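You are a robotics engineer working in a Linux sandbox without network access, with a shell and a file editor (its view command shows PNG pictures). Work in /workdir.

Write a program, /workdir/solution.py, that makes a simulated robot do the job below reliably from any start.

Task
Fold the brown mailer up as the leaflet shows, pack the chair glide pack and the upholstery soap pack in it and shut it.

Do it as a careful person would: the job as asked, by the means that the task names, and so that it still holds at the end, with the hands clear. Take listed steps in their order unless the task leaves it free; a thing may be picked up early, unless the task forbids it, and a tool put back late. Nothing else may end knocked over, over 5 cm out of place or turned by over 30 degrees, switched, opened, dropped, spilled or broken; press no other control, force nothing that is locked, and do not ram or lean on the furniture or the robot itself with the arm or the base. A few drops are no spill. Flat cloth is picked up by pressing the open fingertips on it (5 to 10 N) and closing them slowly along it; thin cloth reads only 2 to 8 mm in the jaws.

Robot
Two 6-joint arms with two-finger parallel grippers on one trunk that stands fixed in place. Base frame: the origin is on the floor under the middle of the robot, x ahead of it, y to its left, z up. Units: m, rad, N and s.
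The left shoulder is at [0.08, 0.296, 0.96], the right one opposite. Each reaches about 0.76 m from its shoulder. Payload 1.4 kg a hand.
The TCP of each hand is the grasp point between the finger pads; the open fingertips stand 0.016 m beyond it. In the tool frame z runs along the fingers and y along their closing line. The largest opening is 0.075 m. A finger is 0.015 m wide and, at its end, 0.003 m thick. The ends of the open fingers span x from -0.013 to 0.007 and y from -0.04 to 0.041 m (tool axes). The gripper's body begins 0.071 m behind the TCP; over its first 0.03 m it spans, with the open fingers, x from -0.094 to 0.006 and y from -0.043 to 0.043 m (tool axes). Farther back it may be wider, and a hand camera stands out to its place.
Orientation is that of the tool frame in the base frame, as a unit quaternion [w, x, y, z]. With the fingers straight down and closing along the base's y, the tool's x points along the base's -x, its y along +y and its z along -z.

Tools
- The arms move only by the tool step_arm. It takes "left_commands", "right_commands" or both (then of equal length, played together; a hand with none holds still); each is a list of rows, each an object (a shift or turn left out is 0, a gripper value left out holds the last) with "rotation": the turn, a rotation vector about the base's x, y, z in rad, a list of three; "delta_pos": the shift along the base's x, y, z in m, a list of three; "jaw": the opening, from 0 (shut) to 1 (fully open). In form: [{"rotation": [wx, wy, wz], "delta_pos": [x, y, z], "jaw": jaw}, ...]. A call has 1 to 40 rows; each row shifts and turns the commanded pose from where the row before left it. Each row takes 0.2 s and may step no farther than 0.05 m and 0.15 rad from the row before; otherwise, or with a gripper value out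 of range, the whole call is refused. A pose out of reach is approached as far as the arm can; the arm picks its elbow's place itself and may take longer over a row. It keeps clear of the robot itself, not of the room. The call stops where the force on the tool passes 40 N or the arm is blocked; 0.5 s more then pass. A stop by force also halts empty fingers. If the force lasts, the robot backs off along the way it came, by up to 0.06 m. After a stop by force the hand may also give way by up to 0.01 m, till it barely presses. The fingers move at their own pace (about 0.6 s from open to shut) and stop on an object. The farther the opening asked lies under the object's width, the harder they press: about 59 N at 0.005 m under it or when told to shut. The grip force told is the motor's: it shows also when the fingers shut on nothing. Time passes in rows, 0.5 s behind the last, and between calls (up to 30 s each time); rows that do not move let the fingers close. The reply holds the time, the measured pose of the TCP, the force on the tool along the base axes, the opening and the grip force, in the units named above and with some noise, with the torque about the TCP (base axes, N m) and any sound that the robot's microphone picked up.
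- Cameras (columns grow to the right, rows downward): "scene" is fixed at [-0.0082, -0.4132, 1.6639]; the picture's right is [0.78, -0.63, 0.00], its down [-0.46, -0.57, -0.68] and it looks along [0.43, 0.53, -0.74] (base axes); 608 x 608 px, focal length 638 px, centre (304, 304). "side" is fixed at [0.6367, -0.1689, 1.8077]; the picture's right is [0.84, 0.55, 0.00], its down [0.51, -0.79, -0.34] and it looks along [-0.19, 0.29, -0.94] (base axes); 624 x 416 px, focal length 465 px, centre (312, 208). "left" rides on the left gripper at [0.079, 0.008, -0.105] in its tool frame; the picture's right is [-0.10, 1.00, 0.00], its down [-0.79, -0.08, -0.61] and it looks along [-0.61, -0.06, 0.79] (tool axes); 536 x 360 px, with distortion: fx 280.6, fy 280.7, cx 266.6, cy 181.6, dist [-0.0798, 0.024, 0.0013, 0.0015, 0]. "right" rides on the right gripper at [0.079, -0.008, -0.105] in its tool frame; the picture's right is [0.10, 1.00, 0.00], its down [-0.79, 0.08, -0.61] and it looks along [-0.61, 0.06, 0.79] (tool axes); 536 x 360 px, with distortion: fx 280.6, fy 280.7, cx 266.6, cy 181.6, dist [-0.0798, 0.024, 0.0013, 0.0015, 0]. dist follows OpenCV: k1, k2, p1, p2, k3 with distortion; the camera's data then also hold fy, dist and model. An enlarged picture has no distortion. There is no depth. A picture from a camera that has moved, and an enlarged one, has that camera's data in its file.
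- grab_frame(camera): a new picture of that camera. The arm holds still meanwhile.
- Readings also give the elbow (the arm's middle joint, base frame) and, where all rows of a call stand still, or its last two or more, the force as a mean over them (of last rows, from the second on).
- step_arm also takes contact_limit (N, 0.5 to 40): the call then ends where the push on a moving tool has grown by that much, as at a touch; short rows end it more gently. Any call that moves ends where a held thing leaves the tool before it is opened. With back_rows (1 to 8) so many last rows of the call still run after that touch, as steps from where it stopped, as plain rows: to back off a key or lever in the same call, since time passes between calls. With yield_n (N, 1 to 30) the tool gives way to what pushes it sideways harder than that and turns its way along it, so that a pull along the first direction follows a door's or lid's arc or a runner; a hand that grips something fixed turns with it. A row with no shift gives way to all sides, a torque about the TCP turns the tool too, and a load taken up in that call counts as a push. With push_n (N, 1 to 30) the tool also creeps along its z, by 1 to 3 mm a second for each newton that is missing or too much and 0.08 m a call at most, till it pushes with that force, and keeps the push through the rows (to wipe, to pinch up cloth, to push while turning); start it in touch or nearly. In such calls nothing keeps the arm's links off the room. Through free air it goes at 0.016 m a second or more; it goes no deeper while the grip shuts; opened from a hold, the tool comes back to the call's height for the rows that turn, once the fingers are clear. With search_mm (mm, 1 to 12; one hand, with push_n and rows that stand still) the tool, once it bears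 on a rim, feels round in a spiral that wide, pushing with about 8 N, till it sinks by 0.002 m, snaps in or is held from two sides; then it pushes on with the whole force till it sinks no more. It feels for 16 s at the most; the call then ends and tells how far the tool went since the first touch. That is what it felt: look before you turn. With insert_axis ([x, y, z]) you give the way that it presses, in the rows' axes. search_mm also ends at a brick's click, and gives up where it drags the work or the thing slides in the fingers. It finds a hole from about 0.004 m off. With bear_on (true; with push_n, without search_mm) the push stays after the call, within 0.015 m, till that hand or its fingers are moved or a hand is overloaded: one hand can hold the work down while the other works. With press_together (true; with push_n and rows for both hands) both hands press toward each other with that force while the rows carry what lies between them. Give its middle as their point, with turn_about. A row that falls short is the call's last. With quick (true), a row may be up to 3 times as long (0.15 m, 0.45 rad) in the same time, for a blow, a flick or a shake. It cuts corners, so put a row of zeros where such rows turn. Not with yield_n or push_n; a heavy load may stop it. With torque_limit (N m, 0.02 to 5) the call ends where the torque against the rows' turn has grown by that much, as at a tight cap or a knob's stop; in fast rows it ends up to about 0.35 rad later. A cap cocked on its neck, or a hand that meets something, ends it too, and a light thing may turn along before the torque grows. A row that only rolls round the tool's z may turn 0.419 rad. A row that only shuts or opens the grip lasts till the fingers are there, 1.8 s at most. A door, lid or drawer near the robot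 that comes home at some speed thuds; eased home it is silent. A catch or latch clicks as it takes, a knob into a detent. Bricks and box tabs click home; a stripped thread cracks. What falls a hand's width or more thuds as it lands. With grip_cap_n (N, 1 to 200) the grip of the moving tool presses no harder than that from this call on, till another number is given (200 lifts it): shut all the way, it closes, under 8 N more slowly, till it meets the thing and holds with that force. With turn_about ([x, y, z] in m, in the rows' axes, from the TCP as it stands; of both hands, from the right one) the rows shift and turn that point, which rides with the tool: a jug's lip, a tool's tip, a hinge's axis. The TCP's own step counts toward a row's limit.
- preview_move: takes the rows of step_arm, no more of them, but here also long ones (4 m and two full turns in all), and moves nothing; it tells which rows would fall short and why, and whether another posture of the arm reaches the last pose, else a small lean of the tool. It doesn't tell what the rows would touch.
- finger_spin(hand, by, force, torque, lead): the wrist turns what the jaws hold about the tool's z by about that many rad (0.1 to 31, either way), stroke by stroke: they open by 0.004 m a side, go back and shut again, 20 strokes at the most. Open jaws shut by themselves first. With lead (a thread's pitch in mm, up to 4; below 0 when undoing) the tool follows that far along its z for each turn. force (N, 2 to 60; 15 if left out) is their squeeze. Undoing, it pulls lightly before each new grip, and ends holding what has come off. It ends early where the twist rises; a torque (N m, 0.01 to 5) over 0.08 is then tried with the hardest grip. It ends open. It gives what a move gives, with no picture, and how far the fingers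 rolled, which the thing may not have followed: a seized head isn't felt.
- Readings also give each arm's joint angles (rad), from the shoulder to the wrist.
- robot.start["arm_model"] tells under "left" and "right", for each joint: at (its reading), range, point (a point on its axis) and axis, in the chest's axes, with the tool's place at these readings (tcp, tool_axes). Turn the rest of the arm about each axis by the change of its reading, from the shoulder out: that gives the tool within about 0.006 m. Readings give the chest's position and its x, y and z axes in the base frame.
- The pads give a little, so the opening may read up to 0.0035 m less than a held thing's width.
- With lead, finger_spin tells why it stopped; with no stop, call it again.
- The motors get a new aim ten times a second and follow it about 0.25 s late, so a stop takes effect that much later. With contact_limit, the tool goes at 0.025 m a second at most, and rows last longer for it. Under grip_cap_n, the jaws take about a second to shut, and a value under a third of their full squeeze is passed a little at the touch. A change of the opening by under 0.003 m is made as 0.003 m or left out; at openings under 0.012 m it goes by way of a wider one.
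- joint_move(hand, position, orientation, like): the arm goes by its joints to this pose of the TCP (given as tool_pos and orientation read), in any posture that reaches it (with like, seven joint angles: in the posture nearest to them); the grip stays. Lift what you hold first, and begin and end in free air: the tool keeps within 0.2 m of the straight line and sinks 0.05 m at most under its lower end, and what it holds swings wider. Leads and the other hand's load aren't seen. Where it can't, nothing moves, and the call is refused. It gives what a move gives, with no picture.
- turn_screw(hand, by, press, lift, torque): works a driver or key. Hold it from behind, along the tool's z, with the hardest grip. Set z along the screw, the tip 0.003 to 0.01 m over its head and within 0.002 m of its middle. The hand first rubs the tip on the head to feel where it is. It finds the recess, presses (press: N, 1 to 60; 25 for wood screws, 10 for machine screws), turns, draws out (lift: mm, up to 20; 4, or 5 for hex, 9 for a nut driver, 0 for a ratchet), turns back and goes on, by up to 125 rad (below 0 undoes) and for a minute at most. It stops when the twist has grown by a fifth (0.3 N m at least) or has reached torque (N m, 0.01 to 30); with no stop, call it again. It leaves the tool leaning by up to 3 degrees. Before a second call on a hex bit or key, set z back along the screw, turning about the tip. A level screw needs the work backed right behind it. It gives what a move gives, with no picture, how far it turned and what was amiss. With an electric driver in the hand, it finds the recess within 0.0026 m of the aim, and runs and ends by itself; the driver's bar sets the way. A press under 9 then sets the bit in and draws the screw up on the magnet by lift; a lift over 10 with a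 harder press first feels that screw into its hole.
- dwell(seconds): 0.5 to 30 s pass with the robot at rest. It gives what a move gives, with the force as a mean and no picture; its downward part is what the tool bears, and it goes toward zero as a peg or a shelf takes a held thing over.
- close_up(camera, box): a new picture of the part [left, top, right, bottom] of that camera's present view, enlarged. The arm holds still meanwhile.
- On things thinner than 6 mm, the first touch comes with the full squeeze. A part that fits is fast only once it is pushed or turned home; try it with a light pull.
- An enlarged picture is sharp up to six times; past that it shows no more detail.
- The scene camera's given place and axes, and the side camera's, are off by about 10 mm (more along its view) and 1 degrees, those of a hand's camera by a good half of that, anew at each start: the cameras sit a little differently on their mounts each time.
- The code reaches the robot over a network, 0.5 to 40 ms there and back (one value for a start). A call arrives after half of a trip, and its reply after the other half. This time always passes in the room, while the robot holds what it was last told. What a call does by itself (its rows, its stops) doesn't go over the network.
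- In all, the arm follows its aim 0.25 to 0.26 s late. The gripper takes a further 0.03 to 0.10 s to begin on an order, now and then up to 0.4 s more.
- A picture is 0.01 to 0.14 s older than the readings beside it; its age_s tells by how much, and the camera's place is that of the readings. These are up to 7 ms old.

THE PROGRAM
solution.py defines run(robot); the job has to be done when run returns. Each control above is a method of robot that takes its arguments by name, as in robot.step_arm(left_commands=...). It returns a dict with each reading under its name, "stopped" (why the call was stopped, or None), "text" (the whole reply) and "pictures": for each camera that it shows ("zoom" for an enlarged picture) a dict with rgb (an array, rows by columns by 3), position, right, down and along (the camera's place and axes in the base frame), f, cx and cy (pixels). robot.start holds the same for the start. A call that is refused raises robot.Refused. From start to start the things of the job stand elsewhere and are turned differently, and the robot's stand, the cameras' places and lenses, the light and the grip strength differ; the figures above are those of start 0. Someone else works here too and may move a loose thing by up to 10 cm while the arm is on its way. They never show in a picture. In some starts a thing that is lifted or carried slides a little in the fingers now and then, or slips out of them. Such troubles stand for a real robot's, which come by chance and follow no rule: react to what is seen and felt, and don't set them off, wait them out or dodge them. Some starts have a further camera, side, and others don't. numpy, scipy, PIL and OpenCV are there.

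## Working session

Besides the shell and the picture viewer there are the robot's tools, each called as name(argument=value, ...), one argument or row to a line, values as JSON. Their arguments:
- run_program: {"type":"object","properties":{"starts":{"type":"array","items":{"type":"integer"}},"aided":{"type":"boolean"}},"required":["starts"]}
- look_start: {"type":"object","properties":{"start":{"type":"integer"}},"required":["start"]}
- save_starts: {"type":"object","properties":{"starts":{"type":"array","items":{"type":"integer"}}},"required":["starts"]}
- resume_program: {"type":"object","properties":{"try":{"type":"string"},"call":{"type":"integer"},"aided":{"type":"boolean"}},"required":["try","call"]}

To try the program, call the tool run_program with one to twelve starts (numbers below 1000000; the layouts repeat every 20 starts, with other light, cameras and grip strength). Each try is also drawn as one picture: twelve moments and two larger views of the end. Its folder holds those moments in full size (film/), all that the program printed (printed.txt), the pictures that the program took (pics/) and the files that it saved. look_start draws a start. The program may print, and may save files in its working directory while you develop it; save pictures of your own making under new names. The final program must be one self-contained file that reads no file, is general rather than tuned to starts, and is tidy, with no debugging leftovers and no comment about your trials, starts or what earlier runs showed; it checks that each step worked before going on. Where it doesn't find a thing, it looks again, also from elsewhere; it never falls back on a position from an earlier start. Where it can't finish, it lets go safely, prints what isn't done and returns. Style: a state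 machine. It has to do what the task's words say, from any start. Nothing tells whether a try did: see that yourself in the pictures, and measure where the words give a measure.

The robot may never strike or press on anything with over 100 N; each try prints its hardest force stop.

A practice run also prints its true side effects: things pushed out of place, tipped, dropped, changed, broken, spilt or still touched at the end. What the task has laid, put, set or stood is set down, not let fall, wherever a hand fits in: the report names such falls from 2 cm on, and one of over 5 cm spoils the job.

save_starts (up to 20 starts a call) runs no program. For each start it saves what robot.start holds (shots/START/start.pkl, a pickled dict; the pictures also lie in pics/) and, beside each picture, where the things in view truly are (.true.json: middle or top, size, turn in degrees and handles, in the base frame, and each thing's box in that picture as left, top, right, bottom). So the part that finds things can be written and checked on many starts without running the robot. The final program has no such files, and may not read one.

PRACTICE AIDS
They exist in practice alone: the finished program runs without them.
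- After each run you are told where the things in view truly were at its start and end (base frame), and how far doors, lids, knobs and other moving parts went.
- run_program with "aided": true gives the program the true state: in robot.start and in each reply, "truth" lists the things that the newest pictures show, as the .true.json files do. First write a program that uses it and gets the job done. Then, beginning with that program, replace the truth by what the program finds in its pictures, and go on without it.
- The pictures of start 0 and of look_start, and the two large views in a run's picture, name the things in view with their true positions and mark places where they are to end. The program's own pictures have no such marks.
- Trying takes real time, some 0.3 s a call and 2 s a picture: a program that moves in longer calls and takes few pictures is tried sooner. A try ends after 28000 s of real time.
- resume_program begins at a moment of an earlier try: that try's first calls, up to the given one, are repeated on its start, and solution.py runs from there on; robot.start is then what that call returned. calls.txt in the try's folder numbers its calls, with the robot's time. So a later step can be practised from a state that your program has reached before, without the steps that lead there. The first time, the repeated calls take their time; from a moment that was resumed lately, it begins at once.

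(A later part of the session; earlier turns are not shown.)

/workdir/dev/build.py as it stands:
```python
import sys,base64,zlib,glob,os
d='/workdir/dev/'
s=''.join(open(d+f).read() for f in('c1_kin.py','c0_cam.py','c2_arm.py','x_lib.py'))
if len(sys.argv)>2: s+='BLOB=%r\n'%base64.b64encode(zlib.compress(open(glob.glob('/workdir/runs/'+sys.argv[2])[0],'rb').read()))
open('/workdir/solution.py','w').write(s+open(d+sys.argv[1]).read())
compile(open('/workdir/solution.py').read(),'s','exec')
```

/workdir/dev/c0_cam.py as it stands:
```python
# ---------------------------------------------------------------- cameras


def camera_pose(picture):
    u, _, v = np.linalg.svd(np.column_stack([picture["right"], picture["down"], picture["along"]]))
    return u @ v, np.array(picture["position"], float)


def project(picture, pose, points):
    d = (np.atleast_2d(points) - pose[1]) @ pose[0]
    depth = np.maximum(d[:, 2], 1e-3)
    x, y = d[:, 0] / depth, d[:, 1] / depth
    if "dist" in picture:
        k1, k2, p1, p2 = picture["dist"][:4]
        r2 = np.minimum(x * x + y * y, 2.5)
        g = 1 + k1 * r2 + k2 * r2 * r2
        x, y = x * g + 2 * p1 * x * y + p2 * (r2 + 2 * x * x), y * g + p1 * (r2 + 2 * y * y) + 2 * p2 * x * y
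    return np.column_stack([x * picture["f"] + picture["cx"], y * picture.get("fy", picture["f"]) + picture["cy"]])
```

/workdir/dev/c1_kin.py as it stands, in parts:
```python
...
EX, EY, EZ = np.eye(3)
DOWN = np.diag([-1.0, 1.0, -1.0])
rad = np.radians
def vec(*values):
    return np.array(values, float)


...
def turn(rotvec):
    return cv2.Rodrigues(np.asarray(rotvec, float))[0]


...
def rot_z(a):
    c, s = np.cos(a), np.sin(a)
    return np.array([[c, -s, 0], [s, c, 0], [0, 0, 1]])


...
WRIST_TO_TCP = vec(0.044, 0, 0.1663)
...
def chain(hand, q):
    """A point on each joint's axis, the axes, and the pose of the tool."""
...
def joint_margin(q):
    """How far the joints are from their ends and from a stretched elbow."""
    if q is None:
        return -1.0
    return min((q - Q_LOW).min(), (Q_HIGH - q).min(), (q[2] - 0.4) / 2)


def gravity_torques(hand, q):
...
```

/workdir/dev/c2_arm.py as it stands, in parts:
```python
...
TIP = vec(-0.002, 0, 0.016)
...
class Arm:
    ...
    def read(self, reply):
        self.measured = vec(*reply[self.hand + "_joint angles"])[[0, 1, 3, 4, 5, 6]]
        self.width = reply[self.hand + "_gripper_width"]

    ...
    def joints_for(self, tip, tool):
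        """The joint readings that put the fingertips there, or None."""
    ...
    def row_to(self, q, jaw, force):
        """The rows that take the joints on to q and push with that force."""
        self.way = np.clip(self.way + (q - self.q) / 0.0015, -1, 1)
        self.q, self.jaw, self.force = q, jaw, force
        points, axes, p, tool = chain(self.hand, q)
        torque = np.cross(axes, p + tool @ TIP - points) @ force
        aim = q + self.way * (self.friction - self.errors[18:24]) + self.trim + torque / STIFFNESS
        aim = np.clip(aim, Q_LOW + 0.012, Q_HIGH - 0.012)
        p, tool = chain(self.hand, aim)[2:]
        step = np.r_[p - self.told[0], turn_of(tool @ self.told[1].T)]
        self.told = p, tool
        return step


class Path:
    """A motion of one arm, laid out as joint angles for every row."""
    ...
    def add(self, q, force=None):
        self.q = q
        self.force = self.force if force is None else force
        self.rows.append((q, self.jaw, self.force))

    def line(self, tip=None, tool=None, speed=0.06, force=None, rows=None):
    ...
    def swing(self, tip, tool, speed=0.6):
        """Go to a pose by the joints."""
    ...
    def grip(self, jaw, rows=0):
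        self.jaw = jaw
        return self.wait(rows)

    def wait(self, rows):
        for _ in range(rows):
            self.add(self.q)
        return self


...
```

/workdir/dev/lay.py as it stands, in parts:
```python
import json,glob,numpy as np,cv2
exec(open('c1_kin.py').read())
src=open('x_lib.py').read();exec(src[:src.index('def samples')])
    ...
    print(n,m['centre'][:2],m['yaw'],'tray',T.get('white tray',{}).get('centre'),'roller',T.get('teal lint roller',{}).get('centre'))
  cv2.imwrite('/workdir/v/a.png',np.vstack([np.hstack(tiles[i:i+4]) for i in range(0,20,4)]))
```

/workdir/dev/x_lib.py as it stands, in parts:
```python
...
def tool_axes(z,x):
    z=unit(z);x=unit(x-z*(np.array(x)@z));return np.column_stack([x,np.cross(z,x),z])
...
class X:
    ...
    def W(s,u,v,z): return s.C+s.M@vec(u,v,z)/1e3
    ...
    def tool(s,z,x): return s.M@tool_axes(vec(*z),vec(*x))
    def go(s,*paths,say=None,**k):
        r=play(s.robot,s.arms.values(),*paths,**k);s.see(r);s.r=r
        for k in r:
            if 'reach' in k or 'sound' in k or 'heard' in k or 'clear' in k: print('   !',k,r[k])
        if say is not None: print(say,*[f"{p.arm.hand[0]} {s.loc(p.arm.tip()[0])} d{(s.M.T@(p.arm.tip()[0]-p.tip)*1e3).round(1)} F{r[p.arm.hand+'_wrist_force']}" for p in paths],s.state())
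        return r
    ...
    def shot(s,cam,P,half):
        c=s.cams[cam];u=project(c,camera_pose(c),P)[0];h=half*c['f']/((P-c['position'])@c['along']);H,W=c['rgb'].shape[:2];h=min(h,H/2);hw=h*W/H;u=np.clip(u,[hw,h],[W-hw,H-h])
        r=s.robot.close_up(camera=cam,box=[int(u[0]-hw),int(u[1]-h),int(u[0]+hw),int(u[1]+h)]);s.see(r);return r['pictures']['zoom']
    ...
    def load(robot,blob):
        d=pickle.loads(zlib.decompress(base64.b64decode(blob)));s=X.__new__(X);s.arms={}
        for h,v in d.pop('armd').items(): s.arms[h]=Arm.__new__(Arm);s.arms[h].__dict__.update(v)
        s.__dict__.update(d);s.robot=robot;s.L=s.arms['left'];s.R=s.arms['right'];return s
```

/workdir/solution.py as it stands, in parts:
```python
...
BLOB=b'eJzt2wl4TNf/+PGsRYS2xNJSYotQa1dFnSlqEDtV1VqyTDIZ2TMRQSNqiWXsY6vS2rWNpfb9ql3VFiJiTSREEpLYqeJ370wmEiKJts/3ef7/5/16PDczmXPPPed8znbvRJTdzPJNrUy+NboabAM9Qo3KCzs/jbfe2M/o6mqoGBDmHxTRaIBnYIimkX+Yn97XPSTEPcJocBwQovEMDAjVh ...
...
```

View /workdir/v/b.png

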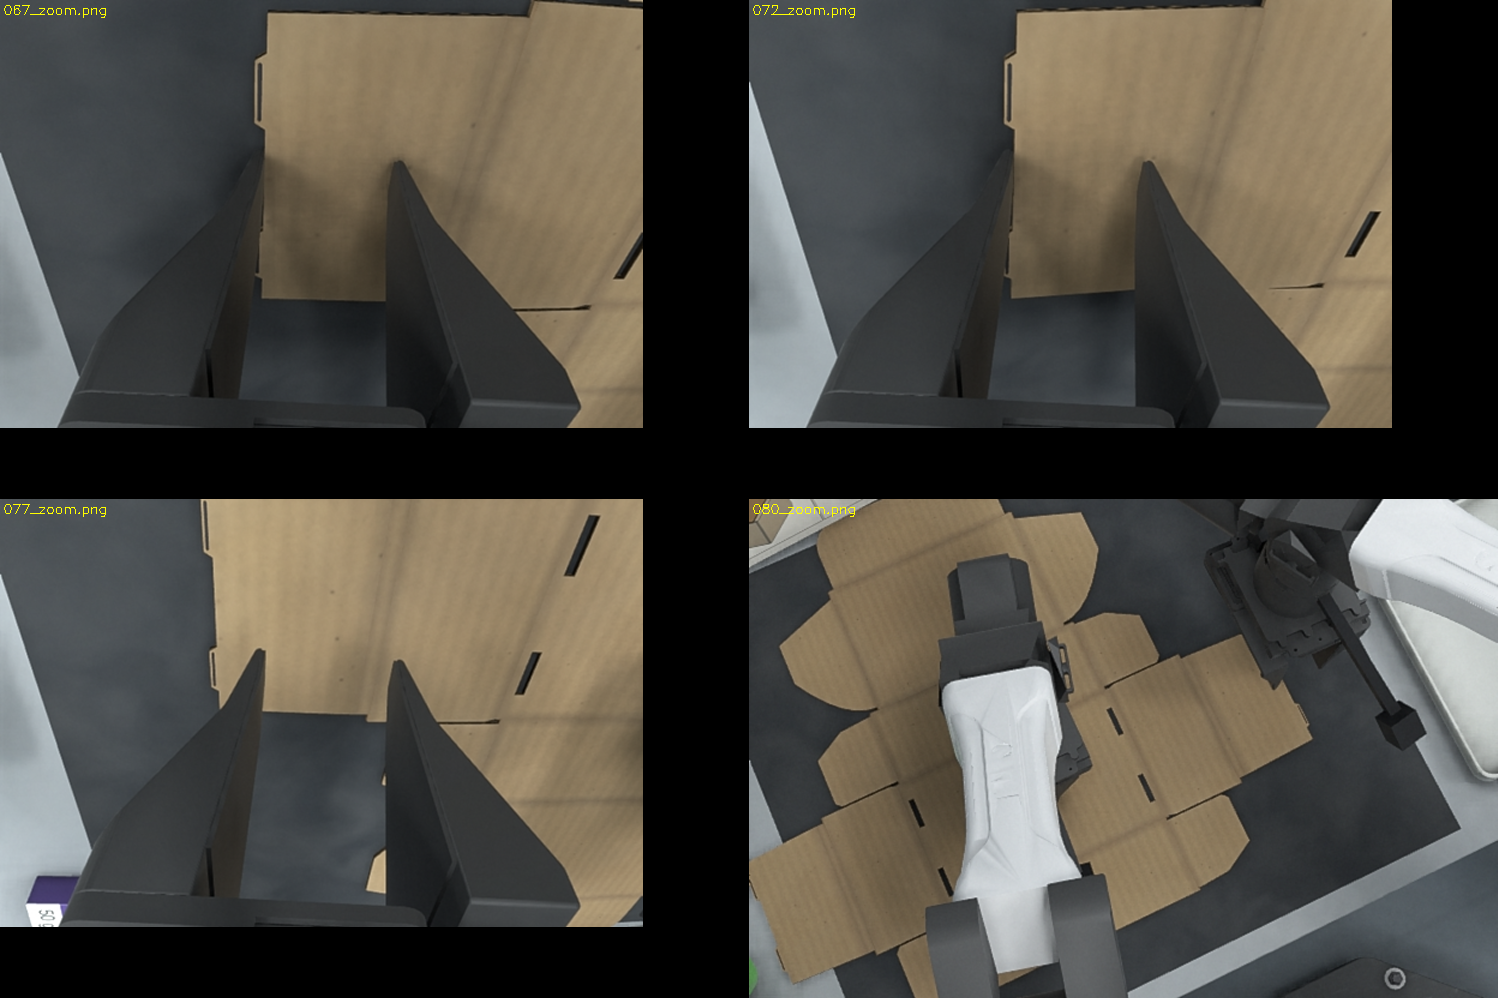

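```bash
cd /workdir/dev; cat > e4.py <<'EOF'
def pry(x,arm,n,cam,jaw=.5):
    "n: push direction (mailer frame), cam: side of the camera"
    n=vec(*n);cam=vec(*cam);side=np.cross(n,EZ)
    def pose(P,al,be=0,ga=0):
        T=tool_axes(-EZ,cam);s=-np.sign(T[:,1]@n)
        T=turn(np.cross(n,cam)*rad(ga))@T
        T=turn(np.cross(EZ,cam)*rad(be))@T
        T=turn(side*rad(al))@T
        T=x.M@T
        return x.W(*P)-T@(vec(-.002,s*jaw*.0375,.016)-TIP)+EZ*.002*np.sin(rad(al)),T
    return pose
def run(robot):
    x=X.load(robot,BLOB);L,R=x.L,x.R
    tl=x.tool((0,0,-1),(0,-1,0))
    x.go(Path(L).line(x.W(20,0,3),tl).line(force=[0,0,-12],rows=3).wait(2),say='hold')
    P=pry(x,R,(-1,0,0),(0,-1,0));F=lambda f,d=0:x.M@[-f,0,-d]
    x.go(Path(R).grip(.5).swing(*P((228,0,50),3)).line(*P((228,0,8),3)).line(*P((227,0,1),3),speed=.015).wait(2),say='down')
    x.go(Path(R).line(*P((224,0,0),3),force=F(3,1.5),rows=6).wait(3),say='in')
    x.go(Path(R).line(*P((223,0,25),3),force=F(3),rows=5).wait(2),say='up')
    x.go(Path(R).line(*P((223,0,8),3),force=F(2),rows=5).wait(2),say='lower')
    x.go(Path(R).line(*P((229,0,6),3),force=F(0),rows=5).wait(2),say='off')
    x.go(Path(R).line(*P((229,0,5),30)).line(*P((227,0,0),30),speed=.015).wait(2),say='down')
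    robot.close_up(camera='right',box=[180,130,360,250])
    x.go(Path(R).line(*P((221,0,0),30),force=F(1.5,0),rows=5).wait(2),say='in')
    robot.close_up(camera='right',box=[180,130,360,250])
    for u,z,f in((218,5,1),(215,10,0),(205,14,0),(190,18,0),(170,22,0),(150,26,0),(130,32,0),(110,38,0),(95,45,0)):
        x.go(Path(R).line(*P((u,0,z),30),force=F(f),rows=3).wait(2),say=f'push {u} {z}')
        if u in(190,110):robot.close_up(camera='right',box=[0,0,536,360])
        if u==205 and x.T['brown mailer right outer wall']['now']<1: return
        if u<=170:
            x.go(Path(R).line(*P((min(u+50,200),0,10),30)).wait(2),say='   back')
    x.shot('side',x.W(100,0,0),0.2)
EOF
python3 build.py e4.py '005*/cal.state'
```

```text
(no output)
```

resume_program(
  try="005_start9",
  call=45,
  aided=true,
)

```text
start 9: the program ran to its end; ended at 133 s after 13 calls; force stops 0; side effects: mailer is still touched; picture: runs/017_start9/film.png
truly, at the start (base frame, m): brown mailer middle [0.471, 0.198, 0.742], turned -90.0 degrees; chair glide pack middle [0.703, -0.254, 0.749], turned -159.0 degrees; brown mailer inside top [0.475, 0.198, 0.743], turned -90.0 degrees; upholstery soap pack middle [0.686, -0.116, 0.749], turned -6.0 degrees; green cloth middle [0.403, 0.527, 0.763], its own corners [[0.314, 0.554, 0.742], [0.399, 0.488, 0.741], [0.333, 0.481, 0.747], [0.495, 0.652, 0.745]], 22% lying open; brown mailer left front ear middle [0.385, 0.313, 0.742], turned to -0.0 degrees (shut 90.0, open 0.0); brown mailer left inner wall middle [0.472, 0.392, 0.741], turned to 0.0 degrees (shut 90.0, open 0.0); white tray middle [0.435, -0.235, 0.752], turned -90.0 degrees; brown mailer left wall top middle [0.471, 0.357, 0.742], turned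 to 0.0 degrees (shut 90.0, open 0.0); teal lint roller middle [0.55, 0.455, 0.832], turned -90.0 degrees; brown mailer left outer wall middle [0.471, 0.323, 0.742], turned to -0.0 degrees (shut 90.0, open 0.0); sticky roll middle [0.55, 0.555, 0.79], turned -90.0 degrees; brown mailer front wall middle [0.383, 0.198, 0.742], turned to 0.0 degrees (shut 90.0, open 0.0); brown mailer left back ear middle [0.558, 0.312, 0.742], turned to 0.0 degrees (shut 90.0, open 0.0); clear cover middle [0.635, 0.525, 0.8], turned -90.0 degrees
truly, at the end (base frame, m): brown mailer middle [0.471, 0.198, 0.741], turned -90.0 degrees; chair glide pack middle [0.703, -0.254, 0.749], turned -159.0 degrees; brown mailer inside top [0.475, 0.198, 0.743], turned -90.0 degrees; upholstery soap pack middle [0.686, -0.116, 0.749], turned -6.0 degrees; brown mailer right inner wall middle [0.47, 0.003, 0.742], turned to 0.1 degrees (shut 90.0, open 0.0); brown mailer right wall top middle [0.47, 0.038, 0.742], turned to -0.1 degrees (shut 90.0, open 0.0); brown mailer right outer wall middle [0.47, 0.073, 0.742], turned to 0.1 degrees (shut 90.0, open 0.0); brown mailer front wall middle [0.383, 0.198, 0.742], turned to 0.0 degrees (shut 90.0, open 0.0); brown mailer back wall middle [0.559, 0.197, 0.742], turned to 0.0 degrees (shut 90.0, open 0.0); brown mailer right front ear middle [0.384, 0.083, 0.742], turned to 0.0 degrees (shut 90.0, open 0.0); brown mailer right back ear middle [0.557, 0.082, 0.742], turned to 0.0 degrees (shut 90.0, open 0.0); brown mailer left outer wall middle [0.471, 0.323, 0.742], turned to 0.0 degrees (shut 90.0, open 0.0); brown mailer left front ear middle [0.385, 0.313, 0.742], turned to 0.0 degrees (shut 90.0, open 0.0); brown mailer left back ear middle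 [0.558, 0.312, 0.742], turned to 0.0 degrees (shut 90.0, open 0.0); brown mailer left wall top middle [0.471, 0.357, 0.742], turned to -0.0 degrees (shut 90.0, open 0.0); brown mailer lid middle [0.645, 0.197, 0.742], turned to -0.0 degrees (shut 90.0, open 0.0)
truly, parts that move: brown mailer left front ear turns from 90 (shut) to 0 (open) degrees: -0 at the start, -0 to -0 on the way, 0 at the end; brown mailer left inner wall turns from 90 (shut) to 0 (open) degrees: 0 at the start, 0 to 0 on the way, 0 at the end; brown mailer left wall top turns from 90 (shut) to 0 (open) degrees: 0 at the start, 0 to 0 on the way, -0 at the end; brown mailer left outer wall turns from 90 (shut) to 0 (open) degrees: -0 at the start, -0 to -0 on the way, 0 at the end; brown mailer front wall turns from 90 (shut) to 0 (open) degrees: 0 at the start, 0 to 0 on the way, 0 at the end; brown mailer left back ear turns from 90 (shut) to 0 (open) degrees: 0 at the start, 0 to 0 on the way, 0 at the end; brown mailer back wall turns from 90 (shut) to 0 (open) degrees: 0 at the start, 0 to 0 on the way, 0 at the end; brown mailer right outer wall turns from 90 (shut) to 0 (open) degrees: 0 at the start, 0 to 5.8 on the way, 0.1 at the end
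hold l [16.1 -3.1  0.8] d[-3.9 -3.1 -2.2] F[0.1, 1.5, 13.3] box[0. 0. 1.] y-90 t0 
down r [210.8  -1.8   3.4] d[ 2.6 -1.8  1.4] F[0.4, -1.9, 4.4] box[0. 0. 1.] y-90 t0 
in r [202.6  -0.    2.7] d[-2.7 -0.   1.6] F[-3.7, -5.9, 2.7] box[0. 0. 1.] y-90 t0 
up r [201.3   0.1  24.8] d[-3.   0.1 -1.3] F[-1.8, -4.4, -2.5] box[0. 0. 1.] y-90 t0 ro=5.8 rt=3.9 ri=3.5
lower r [203.    0.2   6.9] d[-1.3  0.2 -2.2] F[-1.8, -3.3, 3.2] box[0. 0. 1.] y-90 t0 rt=1.4 ri=1.4
off r [210.2  -3.3   2.8] d[-0.  -3.3 -4.3] F[6.7, 4.1, -2.2] box[0. 0. 1.] y-90 t0 
down r [210.1   2.4  11.1] d[-0.7  2.4  0.7] F[-7.6, -3.9, 2.9] box[0. 0. 1.] y-90 t0 
in r [206.6   2.3  12.1] d[1.8 2.3 1.7] F[-9.7, -7.4, 3.5] box[0. 0. 1.] y-90 t0 
push 218 5 r [200.9  -0.4  15.5] d[-0.9 -0.4  0.1] F[0.2, -0.5, -3.3] box[0. 0. 1.] y-90 t0 
push 215 10 r [200.5  -0.2  17.6] d[ 1.7 -0.2 -2.8] F[-1.7, -1.9, -2.8] box[0. 0. 1.] y-90 t0 
push 205 14 r [188.9  -1.4  22. ] d[ 0.2 -1.4 -2.4] F[-9.4, -5.1, 1.1] box[0. 0. 1.] y-90 t0
```

```bash
cd /workdir/dev; python3 - <<'EOF'
s=open('c2_arm.py').read()
s=s.replace("        p, tool = chain(self.hand, aim)[2:]\n","        self.aim = aim\n        p, tool = chain(self.hand, aim)[2:]\n")
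open('c2_arm.py','w').write(s)
EOF
cat > e5.py <<'EOF'
def run(robot):
    x=X(robot);L,R=x.L,x.R;rng=np.random.default_rng(0);log=[]
    def rnd(a):
        while 1:
            tilt=rng.uniform(0,0.8);az=rng.uniform(-np.pi,np.pi);T=turn([tilt*np.cos(az),tilt*np.sin(az),0])@rot_z(rng.uniform(-1.6,1.6))@DOWN
            p=vec(rng.uniform(.28,.55),rng.uniform(.16,.28) if a is L else rng.uniform(-.3,-.16),rng.uniform(.82,.88));q=a.joints_for(p,T);w=p-T@WRIST_TO_TCP
            if joint_margin(q)>.15 and .27<w[0]<.55 and .12<abs(w[1])<.33 and (p+T@[.079,0,-.12])[0]>.24: return p,T
    def rec(kind):
        for a in(L,R): log.append((a.hand,kind,a.aim.copy(),a.q.copy(),a.measured.copy(),a.way.copy(),x.r[a.hand+'_wrist_force'],x.r[a.hand+'_ft_torque']))
    for i in range(14):
        x.go(*[Path(a).grip(0).swing(*rnd(a)).wait(1) for a in(L,R)]);rec('big')
        x.go(*[Path(a).wait(3) for a in(L,R)]);rec('wait')
        for j in range(5):
            ps=[]
            for a in(L,R):
                p=Path(a);q0=a.q;d=rng.choice([-1,1],6)*rng.uniform(.01,.04,6);n=(2,4,8,3,3)[j]
                for f in np.arange(1,n+1)/n: p.add(q0+d*f)
                ps.append(p.wait(1))
            x.go(*ps);rec('small%d'%j)
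            if j>=3: x.go(*[Path(a).wait(3 if j==3 else 15) for a in(L,R)]);rec('wait%d'%j)
    pickle.dump(log,open('log.pkl','wb'))
EOF
python3 build.py e5.py
```

```text
(no output)
```

run_program(
  starts=[9,10],
  aided=true,
)

```text
start 9: the program ran to its end; ended at 268 s after 126 calls; force stops 0; side effects: none; picture: runs/018_start9/film.png
truly, at the start (base frame, m): brown mailer middle [0.471, 0.198, 0.742], turned -90.0 degrees; chair glide pack middle [0.703, -0.254, 0.749], turned -159.0 degrees; brown mailer inside top [0.475, 0.198, 0.743], turned -90.0 degrees; upholstery soap pack middle [0.686, -0.116, 0.749], turned -6.0 degrees; green cloth middle [0.403, 0.527, 0.763], its own corners [[0.314, 0.554, 0.742], [0.399, 0.488, 0.741], [0.333, 0.481, 0.747], [0.495, 0.652, 0.745]], 22% lying open; brown mailer left front ear middle [0.385, 0.313, 0.742], turned to -0.0 degrees (shut 90.0, open 0.0); brown mailer left inner wall middle [0.472, 0.392, 0.741], turned to 0.0 degrees (shut 90.0, open 0.0); white tray middle [0.435, -0.235, 0.752], turned -90.0 degrees; brown mailer left wall top middle [0.471, 0.357, 0.742], turned to 0.0 degrees (shut 90.0, open 0.0); teal lint roller middle [0.55, 0.455, 0.832], turned -90.0 degrees; brown mailer left outer wall middle [0.471, 0.323, 0.742], turned to -0.0 degrees (shut 90.0, open 0.0); sticky roll middle [0.55, 0.555, 0.79], turned -90.0 degrees; brown mailer front wall middle [0.383, 0.198, 0.742], turned to 0.0 degrees (shut 90.0, open 0.0); brown mailer left back ear middle [0.558, 0.312, 0.742], turned to 0.0 degrees (shut 90.0, open 0.0); clear cover middle [0.635, 0.525, 0.8], turned -90.0 degrees
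truly, at the end (base frame, m): brown mailer middle [0.471, 0.198, 0.742], turned -90.0 degrees; chair glide pack middle [0.703, -0.254, 0.749], turned -159.0 degrees; brown mailer inside top [0.475, 0.198, 0.743], turned -90.0 degrees; upholstery soap pack middle [0.686, -0.116, 0.749], turned -6.0 degrees; white tray middle [0.435, -0.235, 0.752], turned -90.0 degrees; brown mailer front wall middle [0.383, 0.198, 0.742], turned to 0.0 degrees (shut 90.0, open 0.0); brown mailer left front ear middle [0.385, 0.313, 0.742], turned to -0.0 degrees (shut 90.0, open 0.0); brown mailer left outer wall middle [0.471, 0.323, 0.742], turned to -0.0 degrees (shut 90.0, open 0.0); brown mailer left wall top middle [0.471, 0.357, 0.742], turned to 0.0 degrees (shut 90.0, open 0.0); brown mailer back wall middle [0.559, 0.197, 0.742], turned to 0.0 degrees (shut 90.0, open 0.0); brown mailer left back ear middle [0.558, 0.312, 0.742], turned to 0.0 degrees (shut 90.0, open 0.0); brown mailer left inner wall middle [0.472, 0.392, 0.741], turned to 0.0 degrees (shut 90.0, open 0.0); brown mailer right front ear middle [0.384, 0.083, 0.742], turned to 0.0 degrees (shut 90.0, open 0.0); brown mailer right outer wall middle [0.47, 0.073, 0.742], turned to 0.0 degrees (shut 90.0, open 0.0); brown mailer right back ear middle [0.557, 0.082, 0.742], turned to -0.0 degrees (shut 90.0, open 0.0); teal lint roller middle [0.55, 0.455, 0.832], turned -90.0 degrees
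truly, parts that move: brown mailer left front ear turns from 90 (shut) to 0 (open) degrees: -0 at the start, -0 to -0 on the way, -0 at the end; brown mailer left inner wall turns from 90 (shut) to 0 (open) degrees: 0 at the start, 0 to 0 on the way, 0 at the end; brown mailer left wall top turns from 90 (shut) to 0 (open) degrees: 0 at the start, 0 to 0 on the way, 0 at the end; brown mailer left outer wall turns from 90 (shut) to 0 (open) degrees: -0 at the start, -0 to -0 on the way, -0 at the end; brown mailer front wall turns from 90 (shut) to 0 (open) degrees: 0 at the start, 0 to 0 on the way, 0 at the end; brown mailer left back ear turns from 90 (shut) to 0 (open) degrees: 0 at the start, 0 to 0 on the way, 0 at the end; brown mailer right front ear turns from 90 (shut) to 0 (open) degrees: 0 at the start, 0 to 0 on the way, 0 at the end; brown mailer right inner wall turns from 90 (shut) to 0 (open) degrees: 0 at the start, 0 to 0 on the way, 0 at the end

start 10: the program ran to its end; ended at 266 s after 126 calls; force stops 0; side effects: none; picture: runs/018_start10/film.png
truly, at the start (base frame, m): brown mailer middle [0.357, 0.26, 0.741], turned -91.0 degrees; chair glide pack middle [0.608, -0.143, 0.749], turned 125.0 degrees; brown mailer inside top [0.361, 0.26, 0.743], turned -91.0 degrees; upholstery soap pack middle [0.599, -0.032, 0.749], turned 128.0 degrees; brown mailer left outer wall middle [0.358, 0.385, 0.741], turned to -0.0 degrees (shut 90.0, open 0.0); brown mailer left front ear middle [0.271, 0.376, 0.741], turned to -0.0 degrees (shut 90.0, open 0.0); brown mailer left wall top middle [0.358, 0.42, 0.741], turned to 0.0 degrees (shut 90.0, open 0.0); brown mailer front wall middle [0.269, 0.261, 0.741], turned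 to 0.0 degrees (shut 90.0, open 0.0); brown mailer left back ear middle [0.444, 0.374, 0.741], turned to 0.0 degrees (shut 90.0, open 0.0); brown mailer back wall middle [0.445, 0.259, 0.741], turned to -0.0 degrees (shut 90.0, open 0.0); brown mailer left inner wall middle [0.359, 0.454, 0.741], turned to 0.0 degrees (shut 90.0, open 0.0); brown mailer left lid wing middle [0.532, 0.363, 0.741], turned to 0.0 degrees (shut 90.0, open 0.0); brown mailer right outer wall middle [0.355, 0.135, 0.741], turned to -0.0 degrees (shut 90.0, open 0.0); brown mailer lid middle [0.531, 0.258, 0.741], turned to -0.0 degrees (shut 90.0, open 0.0); brown mailer right front ear middle [0.269, 0.146, 0.741], turned to -0.0 degrees (shut 90.0, open 0.0); brown mailer right back ear middle [0.442, 0.144, 0.741], turned to 0.0 degrees (shut 90.0, open 0.0)
truly, at the end (base frame, m): brown mailer middle [0.357, 0.26, 0.741], turned -91.0 degrees; chair glide pack middle [0.608, -0.143, 0.749], turned 125.0 degrees; brown mailer inside top [0.361, 0.26, 0.743], turned -91.0 degrees; upholstery soap pack middle [0.599, -0.032, 0.749], turned 128.0 degrees; brown mailer back wall middle [0.445, 0.259, 0.741], turned to -0.0 degrees (shut 90.0, open 0.0); brown mailer lid middle [0.531, 0.258, 0.741], turned to -0.0 degrees (shut 90.0, open 0.0); brown mailer right back ear middle [0.442, 0.144, 0.741], turned to 0.0 degrees (shut 90.0, open 0.0); brown mailer left back ear middle [0.444, 0.374, 0.741], turned to 0.0 degrees (shut 90.0, open 0.0); brown mailer right lid wing middle [0.53, 0.153, 0.741], turned to 0.0 degrees (shut 90.0, open 0.0); brown mailer right outer wall middle [0.355, 0.135, 0.741], turned to -0.0 degrees (shut 90.0, open 0.0); brown mailer left lid wing middle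 [0.532, 0.363, 0.741], turned to 0.0 degrees (shut 90.0, open 0.0); brown mailer left outer wall middle [0.358, 0.385, 0.741], turned to -0.0 degrees (shut 90.0, open 0.0); brown mailer front wall middle [0.269, 0.261, 0.741], turned to 0.0 degrees (shut 90.0, open 0.0); brown mailer right wall top middle [0.355, 0.1, 0.741], turned to 0.0 degrees (shut 90.0, open 0.0); brown mailer tuck flap middle [0.614, 0.257, 0.741], turned to -0.0 degrees (shut 90.0, open 0.0); white tray middle [0.385, -0.085, 0.752], turned -90.0 degrees
truly, parts that move: brown mailer left outer wall turns from 90 (shut) to 0 (open) degrees: -0 at the start, -0 to -0 on the way, -0 at the end; brown mailer left front ear turns from 90 (shut) to 0 (open) degrees: -0 at the start, -0 to -0 on the way, -0 at the end; brown mailer left wall top turns from 90 (shut) to 0 (open) degrees: 0 at the start, 0 to 0 on the way, 0 at the end; brown mailer front wall turns from 90 (shut) to 0 (open) degrees: 0 at the start, 0 to 0 on the way, 0 at the end; brown mailer left back ear turns from 90 (shut) to 0 (open) degrees: 0 at the start, 0 to 0 on the way, 0 at the end; brown mailer back wall turns from 90 (shut) to 0 (open) degrees: -0 at the start, -0 to -0 on the way, -0 at the end; brown mailer left inner wall turns from 90 (shut) to 0 (open) degrees: 0 at the start, 0 to 0 on the way, 0 at the end; brown mailer left lid wing turns from 90 (shut) to 0 (open) degrees: 0 at the start, 0 to 0 on the way, 0 at the end
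```

```bash
cd /workdir/dev; cat > an.py <<'EOF'
import pickle,sys
exec(open('c1_kin.py').read())
import matplotlib;matplotlib.use('Agg');import matplotlib.pyplot as plt
np.set_printoptions(precision=2,suppress=True,linewidth=200)
fig,ax=plt.subplots(4,6,figsize=(18,11))
for r,(n,h) in enumerate([(9,'left'),(9,'right'),(10,'left'),(10,'right')]):
    log=[l for l in pickle.load(open(f'/workdir/runs/018_start{n}/log.pkl','rb')) if l[0]==h]
    E=np.array([(l[2]-l[4])*1e3 for l in log]);G=np.array([gravity_torques(h,l[4]) for l in log]);K=np.array([l[1] for l in log]);Q=np.array([l[4] for l in log])
    for j in range(6):
        for k,c in(('big','r'),('wait','m'),('small0','b'),('small1','c'),('small2','g'),('wait4','k')):
            m=K==k;ax[r,j].plot(G[m,j] if 0<j<5 else Q[m,j],E[m,j],c+'.',ms=4)
plt.tight_layout();plt.savefig('/workdir/v/a.png',dpi=80)
EOF
python3 an.py
```

```text
Traceback (most recent call last):
  File "/workdir/dev/an.py", line 3, in <module>
    import matplotlib;matplotlib.use('Agg');import matplotlib.pyplot as plt
    ^^^^^^^^^^^^^^^^^
ModuleNotFoundError: No module named 'matplotlib'
```

View /workdir/v/a.png

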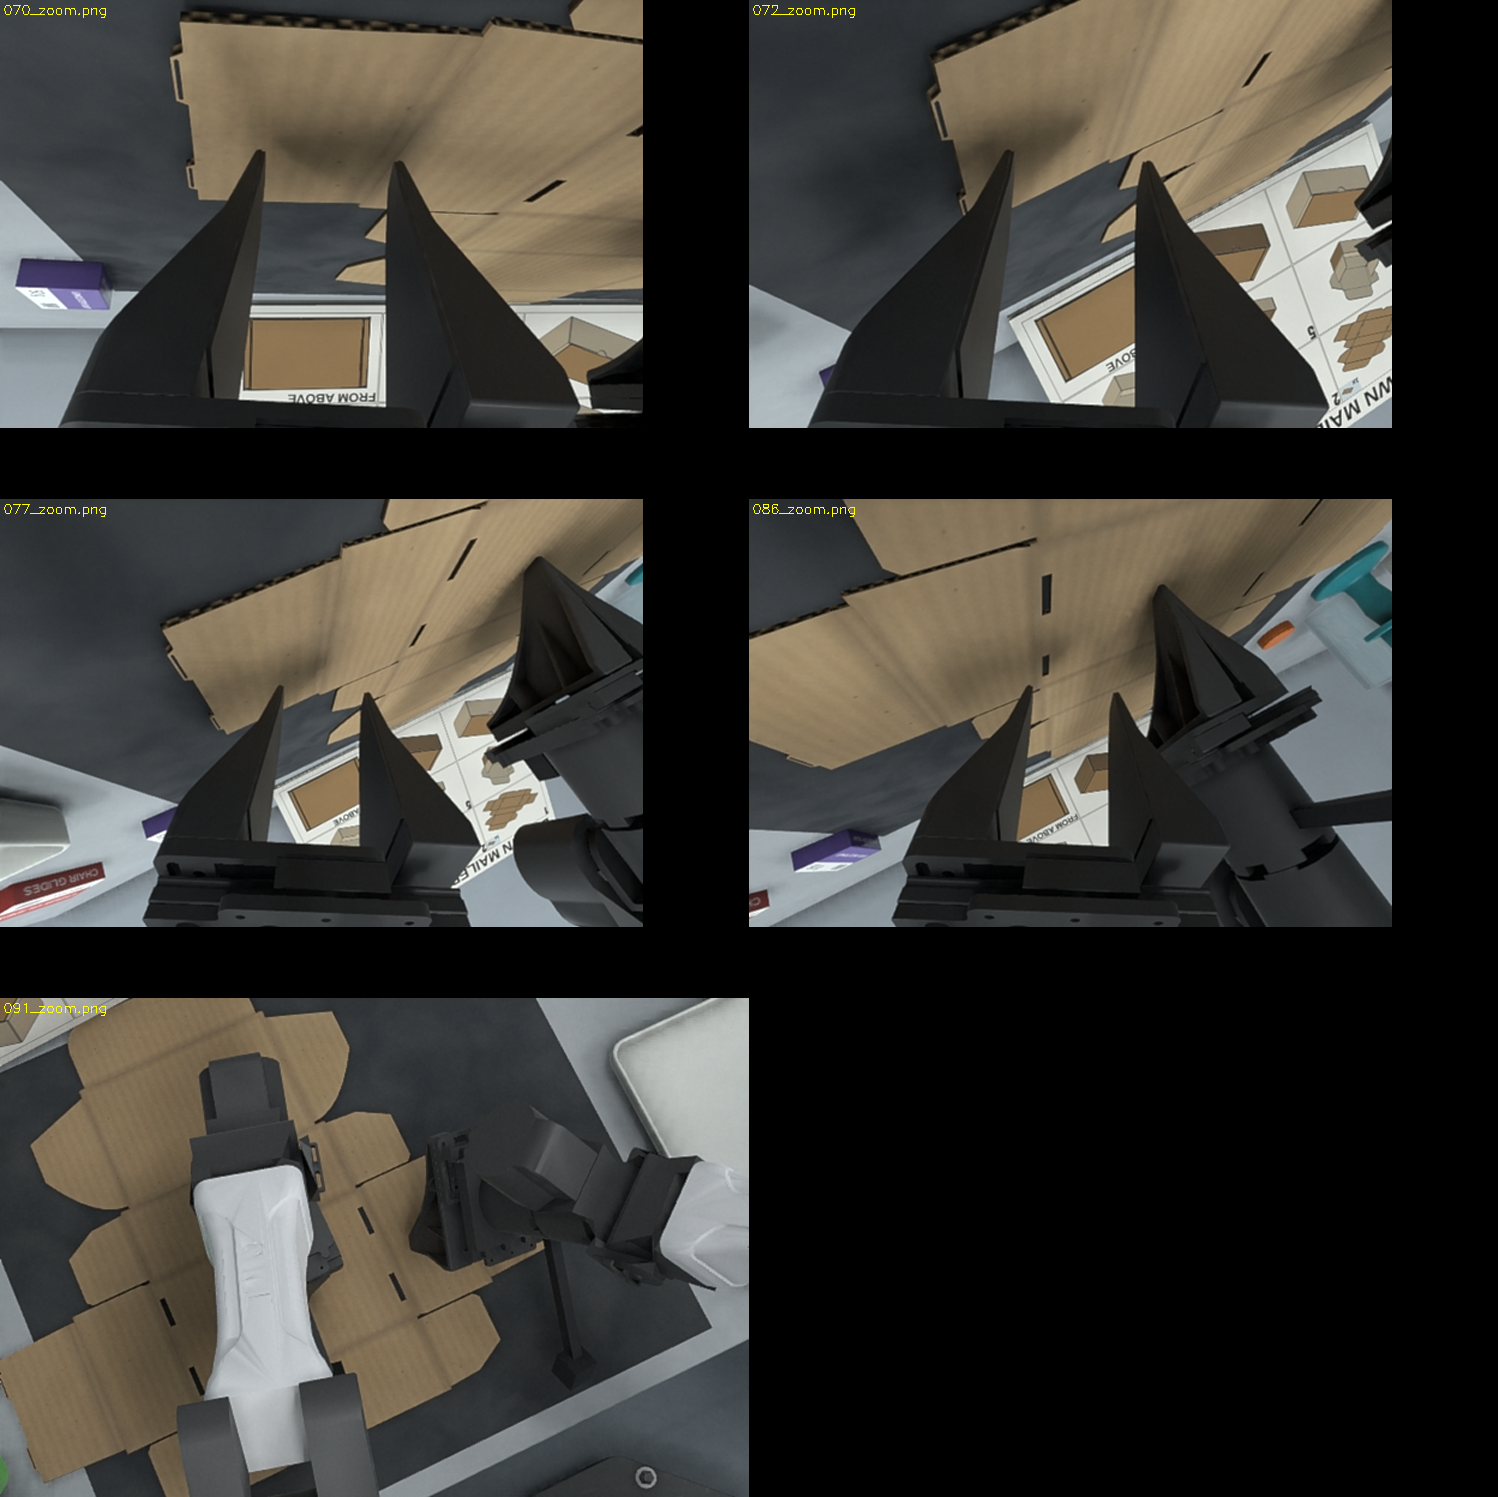

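```bash
cd /workdir/dev; cat > plot.py <<'EOF'
import numpy as np,cv2
COL=dict(r=(0,0,255),m=(255,0,255),b=(255,0,0),c=(200,200,0),g=(0,160,0),k=(0,0,0),o=(0,140,255))
def panel(series,w=250,h=230,title=''):
    im=np.full((h,w,3),255,'u1');X=np.concatenate([s[0] for s in series]);Y=np.concatenate([s[1] for s in series])
    x0,x1,y0,y1=X.min(),X.max()+1e-9,Y.min(),Y.max()+1e-9
    f=lambda x,y:(int(10+(x-x0)/(x1-x0)*(w-20)),int(h-18-(y-y0)/(y1-y0)*(h-36)))
    cv2.line(im,f(x0,0),f(x1,0),(200,200,200))
    for x,y,c in series:
        for a,b in zip(x,y): cv2.circle(im,f(a,b),2,COL[c],-1)
    cv2.putText(im,f'{title} y {y0:.1f}..{y1:.1f}',(3,12),0,.4,(0,0,0));cv2.putText(im,f'x {x0:.2f}..{x1:.2f}',(3,h-4),0,.4,(0,0,0));cv2.rectangle(im,(0,0),(w-1,h-1),(0,0,0));return im
def save(rows): cv2.imwrite('/workdir/v/a.png',np.vstack([np.hstack(r) for r in rows]))
EOF
cat > an.py <<'EOF'
import pickle,sys
exec(open('c1_kin.py').read())
from plot import *
rows=[]
for r,(n,h) in enumerate([(9,'left'),(9,'right'),(10,'left'),(10,'right')]):
    log=[l for l in pickle.load(open(f'/workdir/runs/018_start{n}/log.pkl','rb')) if l[0]==h]
    E=np.array([(l[2]-l[4])*1e3 for l in log]);G=np.array([gravity_torques(h,l[4]) for l in log]);K=np.array([l[1] for l in log]);Q=np.array([l[4] for l in log])
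    rows.append([panel([(G[K==k,j] if 0<j<5 else Q[K==k,j],E[K==k,j],c) for k,c in(('big','r'),('wait','m'),('small0','b'),('small1','c'),('small2','g'),('wait4','k'))],title=f'{n}{h[0]} J{j+1}') for j in range(6)])
save(rows)
EOF
python3 an.py
```

```text
(no output)
```

View /workdir/v/a.png

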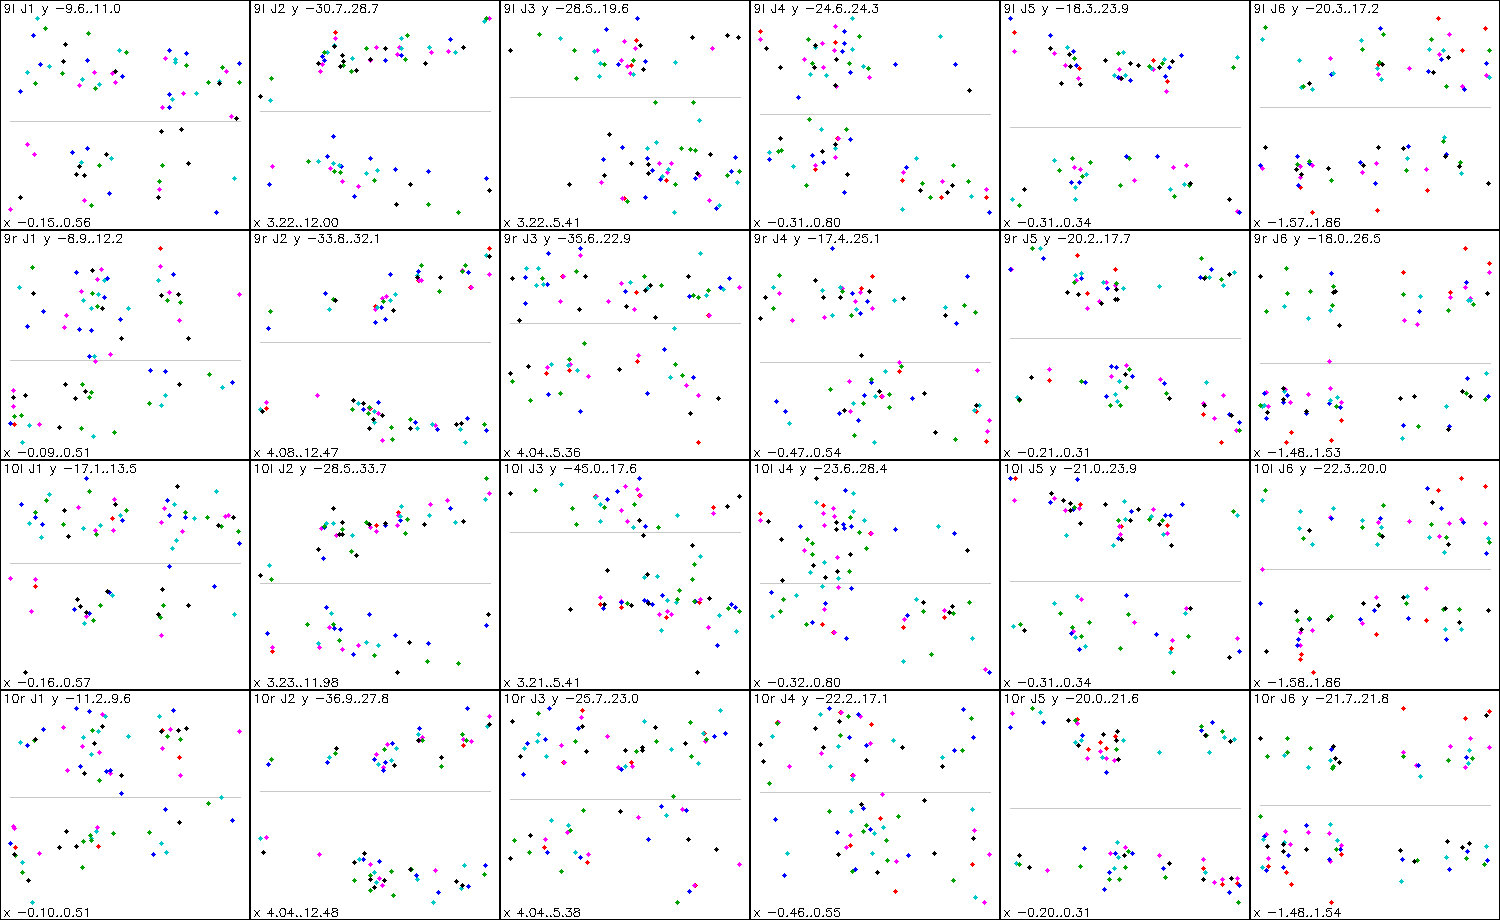

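```bash
cd /workdir/dev; cat > an.py <<'EOF'
import pickle,sys
exec(open('c1_kin.py').read())
from plot import *
np.set_printoptions(precision=1,suppress=True,linewidth=200)
rows=[]
for r,(n,h) in enumerate([(9,'left'),(9,'right'),(10,'left'),(10,'right')]):
    log=[l for l in pickle.load(open(f'/workdir/runs/018_start{n}/log.pkl','rb')) if l[0]==h]
    E=np.array([(l[2]-l[4])*1e3 for l in log]);G=np.array([gravity_torques(h,l[4]) for l in log]);K=np.array([l[1] for l in log]);Q=np.array([l[4] for l in log]);Wy=np.array([l[5] for l in log])
    m=np.array([k.startswith('small') or k=='wait' for k in K]);res=[]
    for j in range(6):
        A=np.c_[Wy[m,j],Wy[m,j]*abs(G[m,j]),G[m,j],np.ones(m.sum())];c=np.linalg.lstsq(A,E[m,j],rcond=None)[0];e=E[m,j]-A@c;res.append(e)
        ws=np.arange(2,400,.25);best=[]
        for w in ws:
            B=np.c_[A,np.sin(w*Q[m,j]),np.cos(w*Q[m,j])];best.append((E[m,j]-B@np.linalg.lstsq(B,E[m,j],rcond=None)[0]).std())
        print(n,h[0],j+1,c,'res %.1f'%e.std(),'per',ws[np.argmin(best)],'%.1f'%min(best))
    print(np.corrcoef(res)[np.triu_indices(6,1)])
    if r==0:
        for l in log[:27]: print(l[1].ljust(7),(l[2]-l[4])*1e3,l[5])
EOF
python3 an.py
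```

```text
9 l 1 [ 5.5  0.   0.  -0.2] res 2.5 per 27.0 2.3
9 l 2 [ 8.5  1.4  0.1 -2.2] res 3.6 per 6.0 3.3
9 l 3 [21.6 -1.7 -0.6 -2.2] res 4.8 per 6.25 4.2
9 l 4 [11.2 10.3 -5.2  2.1] res 4.4 per 185.5 3.9
9 l 5 [10.2 19.9 -5.5  1.6] res 2.6 per 210.75 2.4
9 l 6 [ 9.9 -0.  -0.  -1.5] res 3.0 per 13.75 2.7
[ 0.3 -0.2  0.1  0.5  0.5 -0.6  0.5 -0.1 -0.  -0.7 -0.1  0.   0.1 -0.1  0.4]
big     [  0.5  12.2   7.8 -13.8  12.8 -15.6] [ 1.  1.  1. -1.  1. -1.]
wait    [  0.5  12.2   5.8 -12.8  10.8 -13.6] [ 1.  1.  1. -1.  1. -1.]
small0  [  6.1  17.    8.1 -10.4  16.5  -9.6] [ 1.  1.  1. -1.  1. -1.]
small1  [ -6.1 -15.3 -12.7   9.7 -13.    8.9] [-1. -1. -1.  1. -1.  1.]
small2  [  4.1 -15.2   9.1  12.9 -10.6 -11.1] [ 1. -1.  1.  1. -1. -1.]
small3  [ -6.9 -12.6 -20.7  10.7  14.4   6.4] [-1. -1. -1.  1.  1.  1.]
wait3   [ -6.9 -12.6 -20.7  10.7  12.4   6.4] [-1. -1. -1.  1.  1.  1.]
small4  [  0.3  15.6 -18.7  11.9  13.4 -14.1] [ 1.  1. -1.  1.  1. -1.]
wait4   [  0.3  14.6 -16.7  11.9  13.4 -12.1] [ 1.  1. -1.  1.  1. -1.]
big     [ -7.3  19.7 -20.6  -6.   -8.6  15.2] [-1.  1. -1. -1. -1.  1.]
wait    [ -7.3  19.7 -18.6  -6.   -8.6   6.2] [-1.  1. -1. -1. -1.  1.]
small0  [  1.5  17.1   8.8 -12.2 -11.9   8.5] [ 1.  1.  1. -1. -1.  1.]
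small1  [  2.3  22.5   5.7  -3.8 -10.1   5.7] [ 1.  1.  1. -1. -1.  1.]
small2  [ -6.4  23.3 -25.8  19.   -7.6  11. ] [-1.  1. -1.  1. -1.  1.]
small3  [  3.7  21.5 -19.   -9.4  10.1   4.6] [ 1.  1. -1. -1.  1.  1.]
wait3   [  3.7  21.5 -19.   -4.4  10.1   4.6] [ 1.  1. -1. -1.  1.  1.]
small4  [-10.1 -24.1   6.9  -8.6   9.3 -15.8] [-1. -1.  1. -1.  1. -1.]
wait4   [ -8.1 -22.1   6.9  -7.6   9.3 -14.8] [-1. -1.  1. -1.  1. -1.]
big     [  1.5 -17.3  12.  -21.   13.4 -16.1] [ 1. -1.  1. -1.  1. -1.]
wait    [  1.5 -17.3  12.  -17.   13.4 -12.1] [ 1. -1.  1. -1.  1. -1.]
small0  [  2.9 -13.7 -15.1  12.6 -12.    6.8] [ 1. -1. -1.  1. -1.  1.]
small1  [  6.6  20.2 -26.8  19.5  17.6  11.1] [ 1.  1. -1.  1.  1.  1.]
small2  [ -4.7  14.3 -19.4 -12.9  -6.7  13. ] [-1.  1. -1. -1. -1.  1.]
small3  [  5.4 -23.2  -9.1   8.   15.8  -9.2] [ 1. -1. -1.  1.  1. -1.]
wait3   [  5.4 -23.2  -9.1   6.   15.8  -9.2] [ 1. -1. -1.  1.  1. -1.]
small4  [  0.2  17.5  15.3 -21.7  11.7   6.7] [ 1.  1.  1. -1.  1.  1.]
wait4   [ -0.8  15.5  15.3 -19.7   9.7   6.7] [ 1.  1.  1. -1.  1.  1.]
9 r 1 [5.4 0.  0.  1.3] res 2.4 per 36.25 2.3
9 r 2 [  5.1   1.9   0.8 -11.8] res 3.6 per 9.5 3.3
9 r 3 [14.1  0.  -4.3 17. ] res 5.4 per 371.25 5.1
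9 r 4 [11.1  1.1 -2.7  2.7] res 4.2 per 23.25 3.9
9 r 5 [ 8.6 18.5 -7.4  1.1] res 2.2 per 15.25 2.0
9 r 6 [11.8 -0.  -0.   3.3] res 3.5 per 31.25 3.1
[-0.1 -0.   0.   0.2  0.7 -0.7  0.5 -0.3 -0.2 -0.7  0.2  0.  -0.3 -0.1  0.2]
10 l 1 [7.3 0.  0.  0.1] res 2.6 per 153.0 2.4
10 l 2 [ 7.2  1.5  0.8 -5.9] res 4.3 per 5.5 4.0
10 l 3 [17.5 -0.6 -3.7  8.6] res 5.6 per 2.0 4.7
10 l 4 [ 8.5  8.1 -5.7  5.5] res 5.8 per 2.0 4.6
10 l 5 [11.9 13.1 -9.   2.6] res 3.5 per 24.25 3.2
10 l 6 [10.  -0.   0.  -0.2] res 3.5 per 312.75 3.2
[-0.1  0.   0.1  0.6  0.6 -0.6  0.4 -0.3  0.1 -0.7  0.2 -0.1 -0.1  0.   0.2]
10 r 1 [5.4 0.  0.  0.7] res 2.6 per 2.0 2.4
10 r 2 [ 6.5  1.6  0.2 -8.3] res 3.9 per 3.75 3.4
10 r 3 [15.1 -0.5 -1.6  9.3] res 5.7 per 8.5 5.1
10 r 4 [ 9.2  4.9 -1.2 -0.1] res 4.7 per 22.0 4.4
10 r 5 [12.  14.9 -8.3  1.9] res 2.4 per 15.5 2.2
10 r 6 [10.9 -0.  -0.   0.6] res 3.0 per 137.5 2.8
[-0.2  0.2  0.1  0.3  0.6 -0.8  0.5 -0.2 -0.1 -0.7  0.   0.2 -0.1 -0.2  0.4]
```

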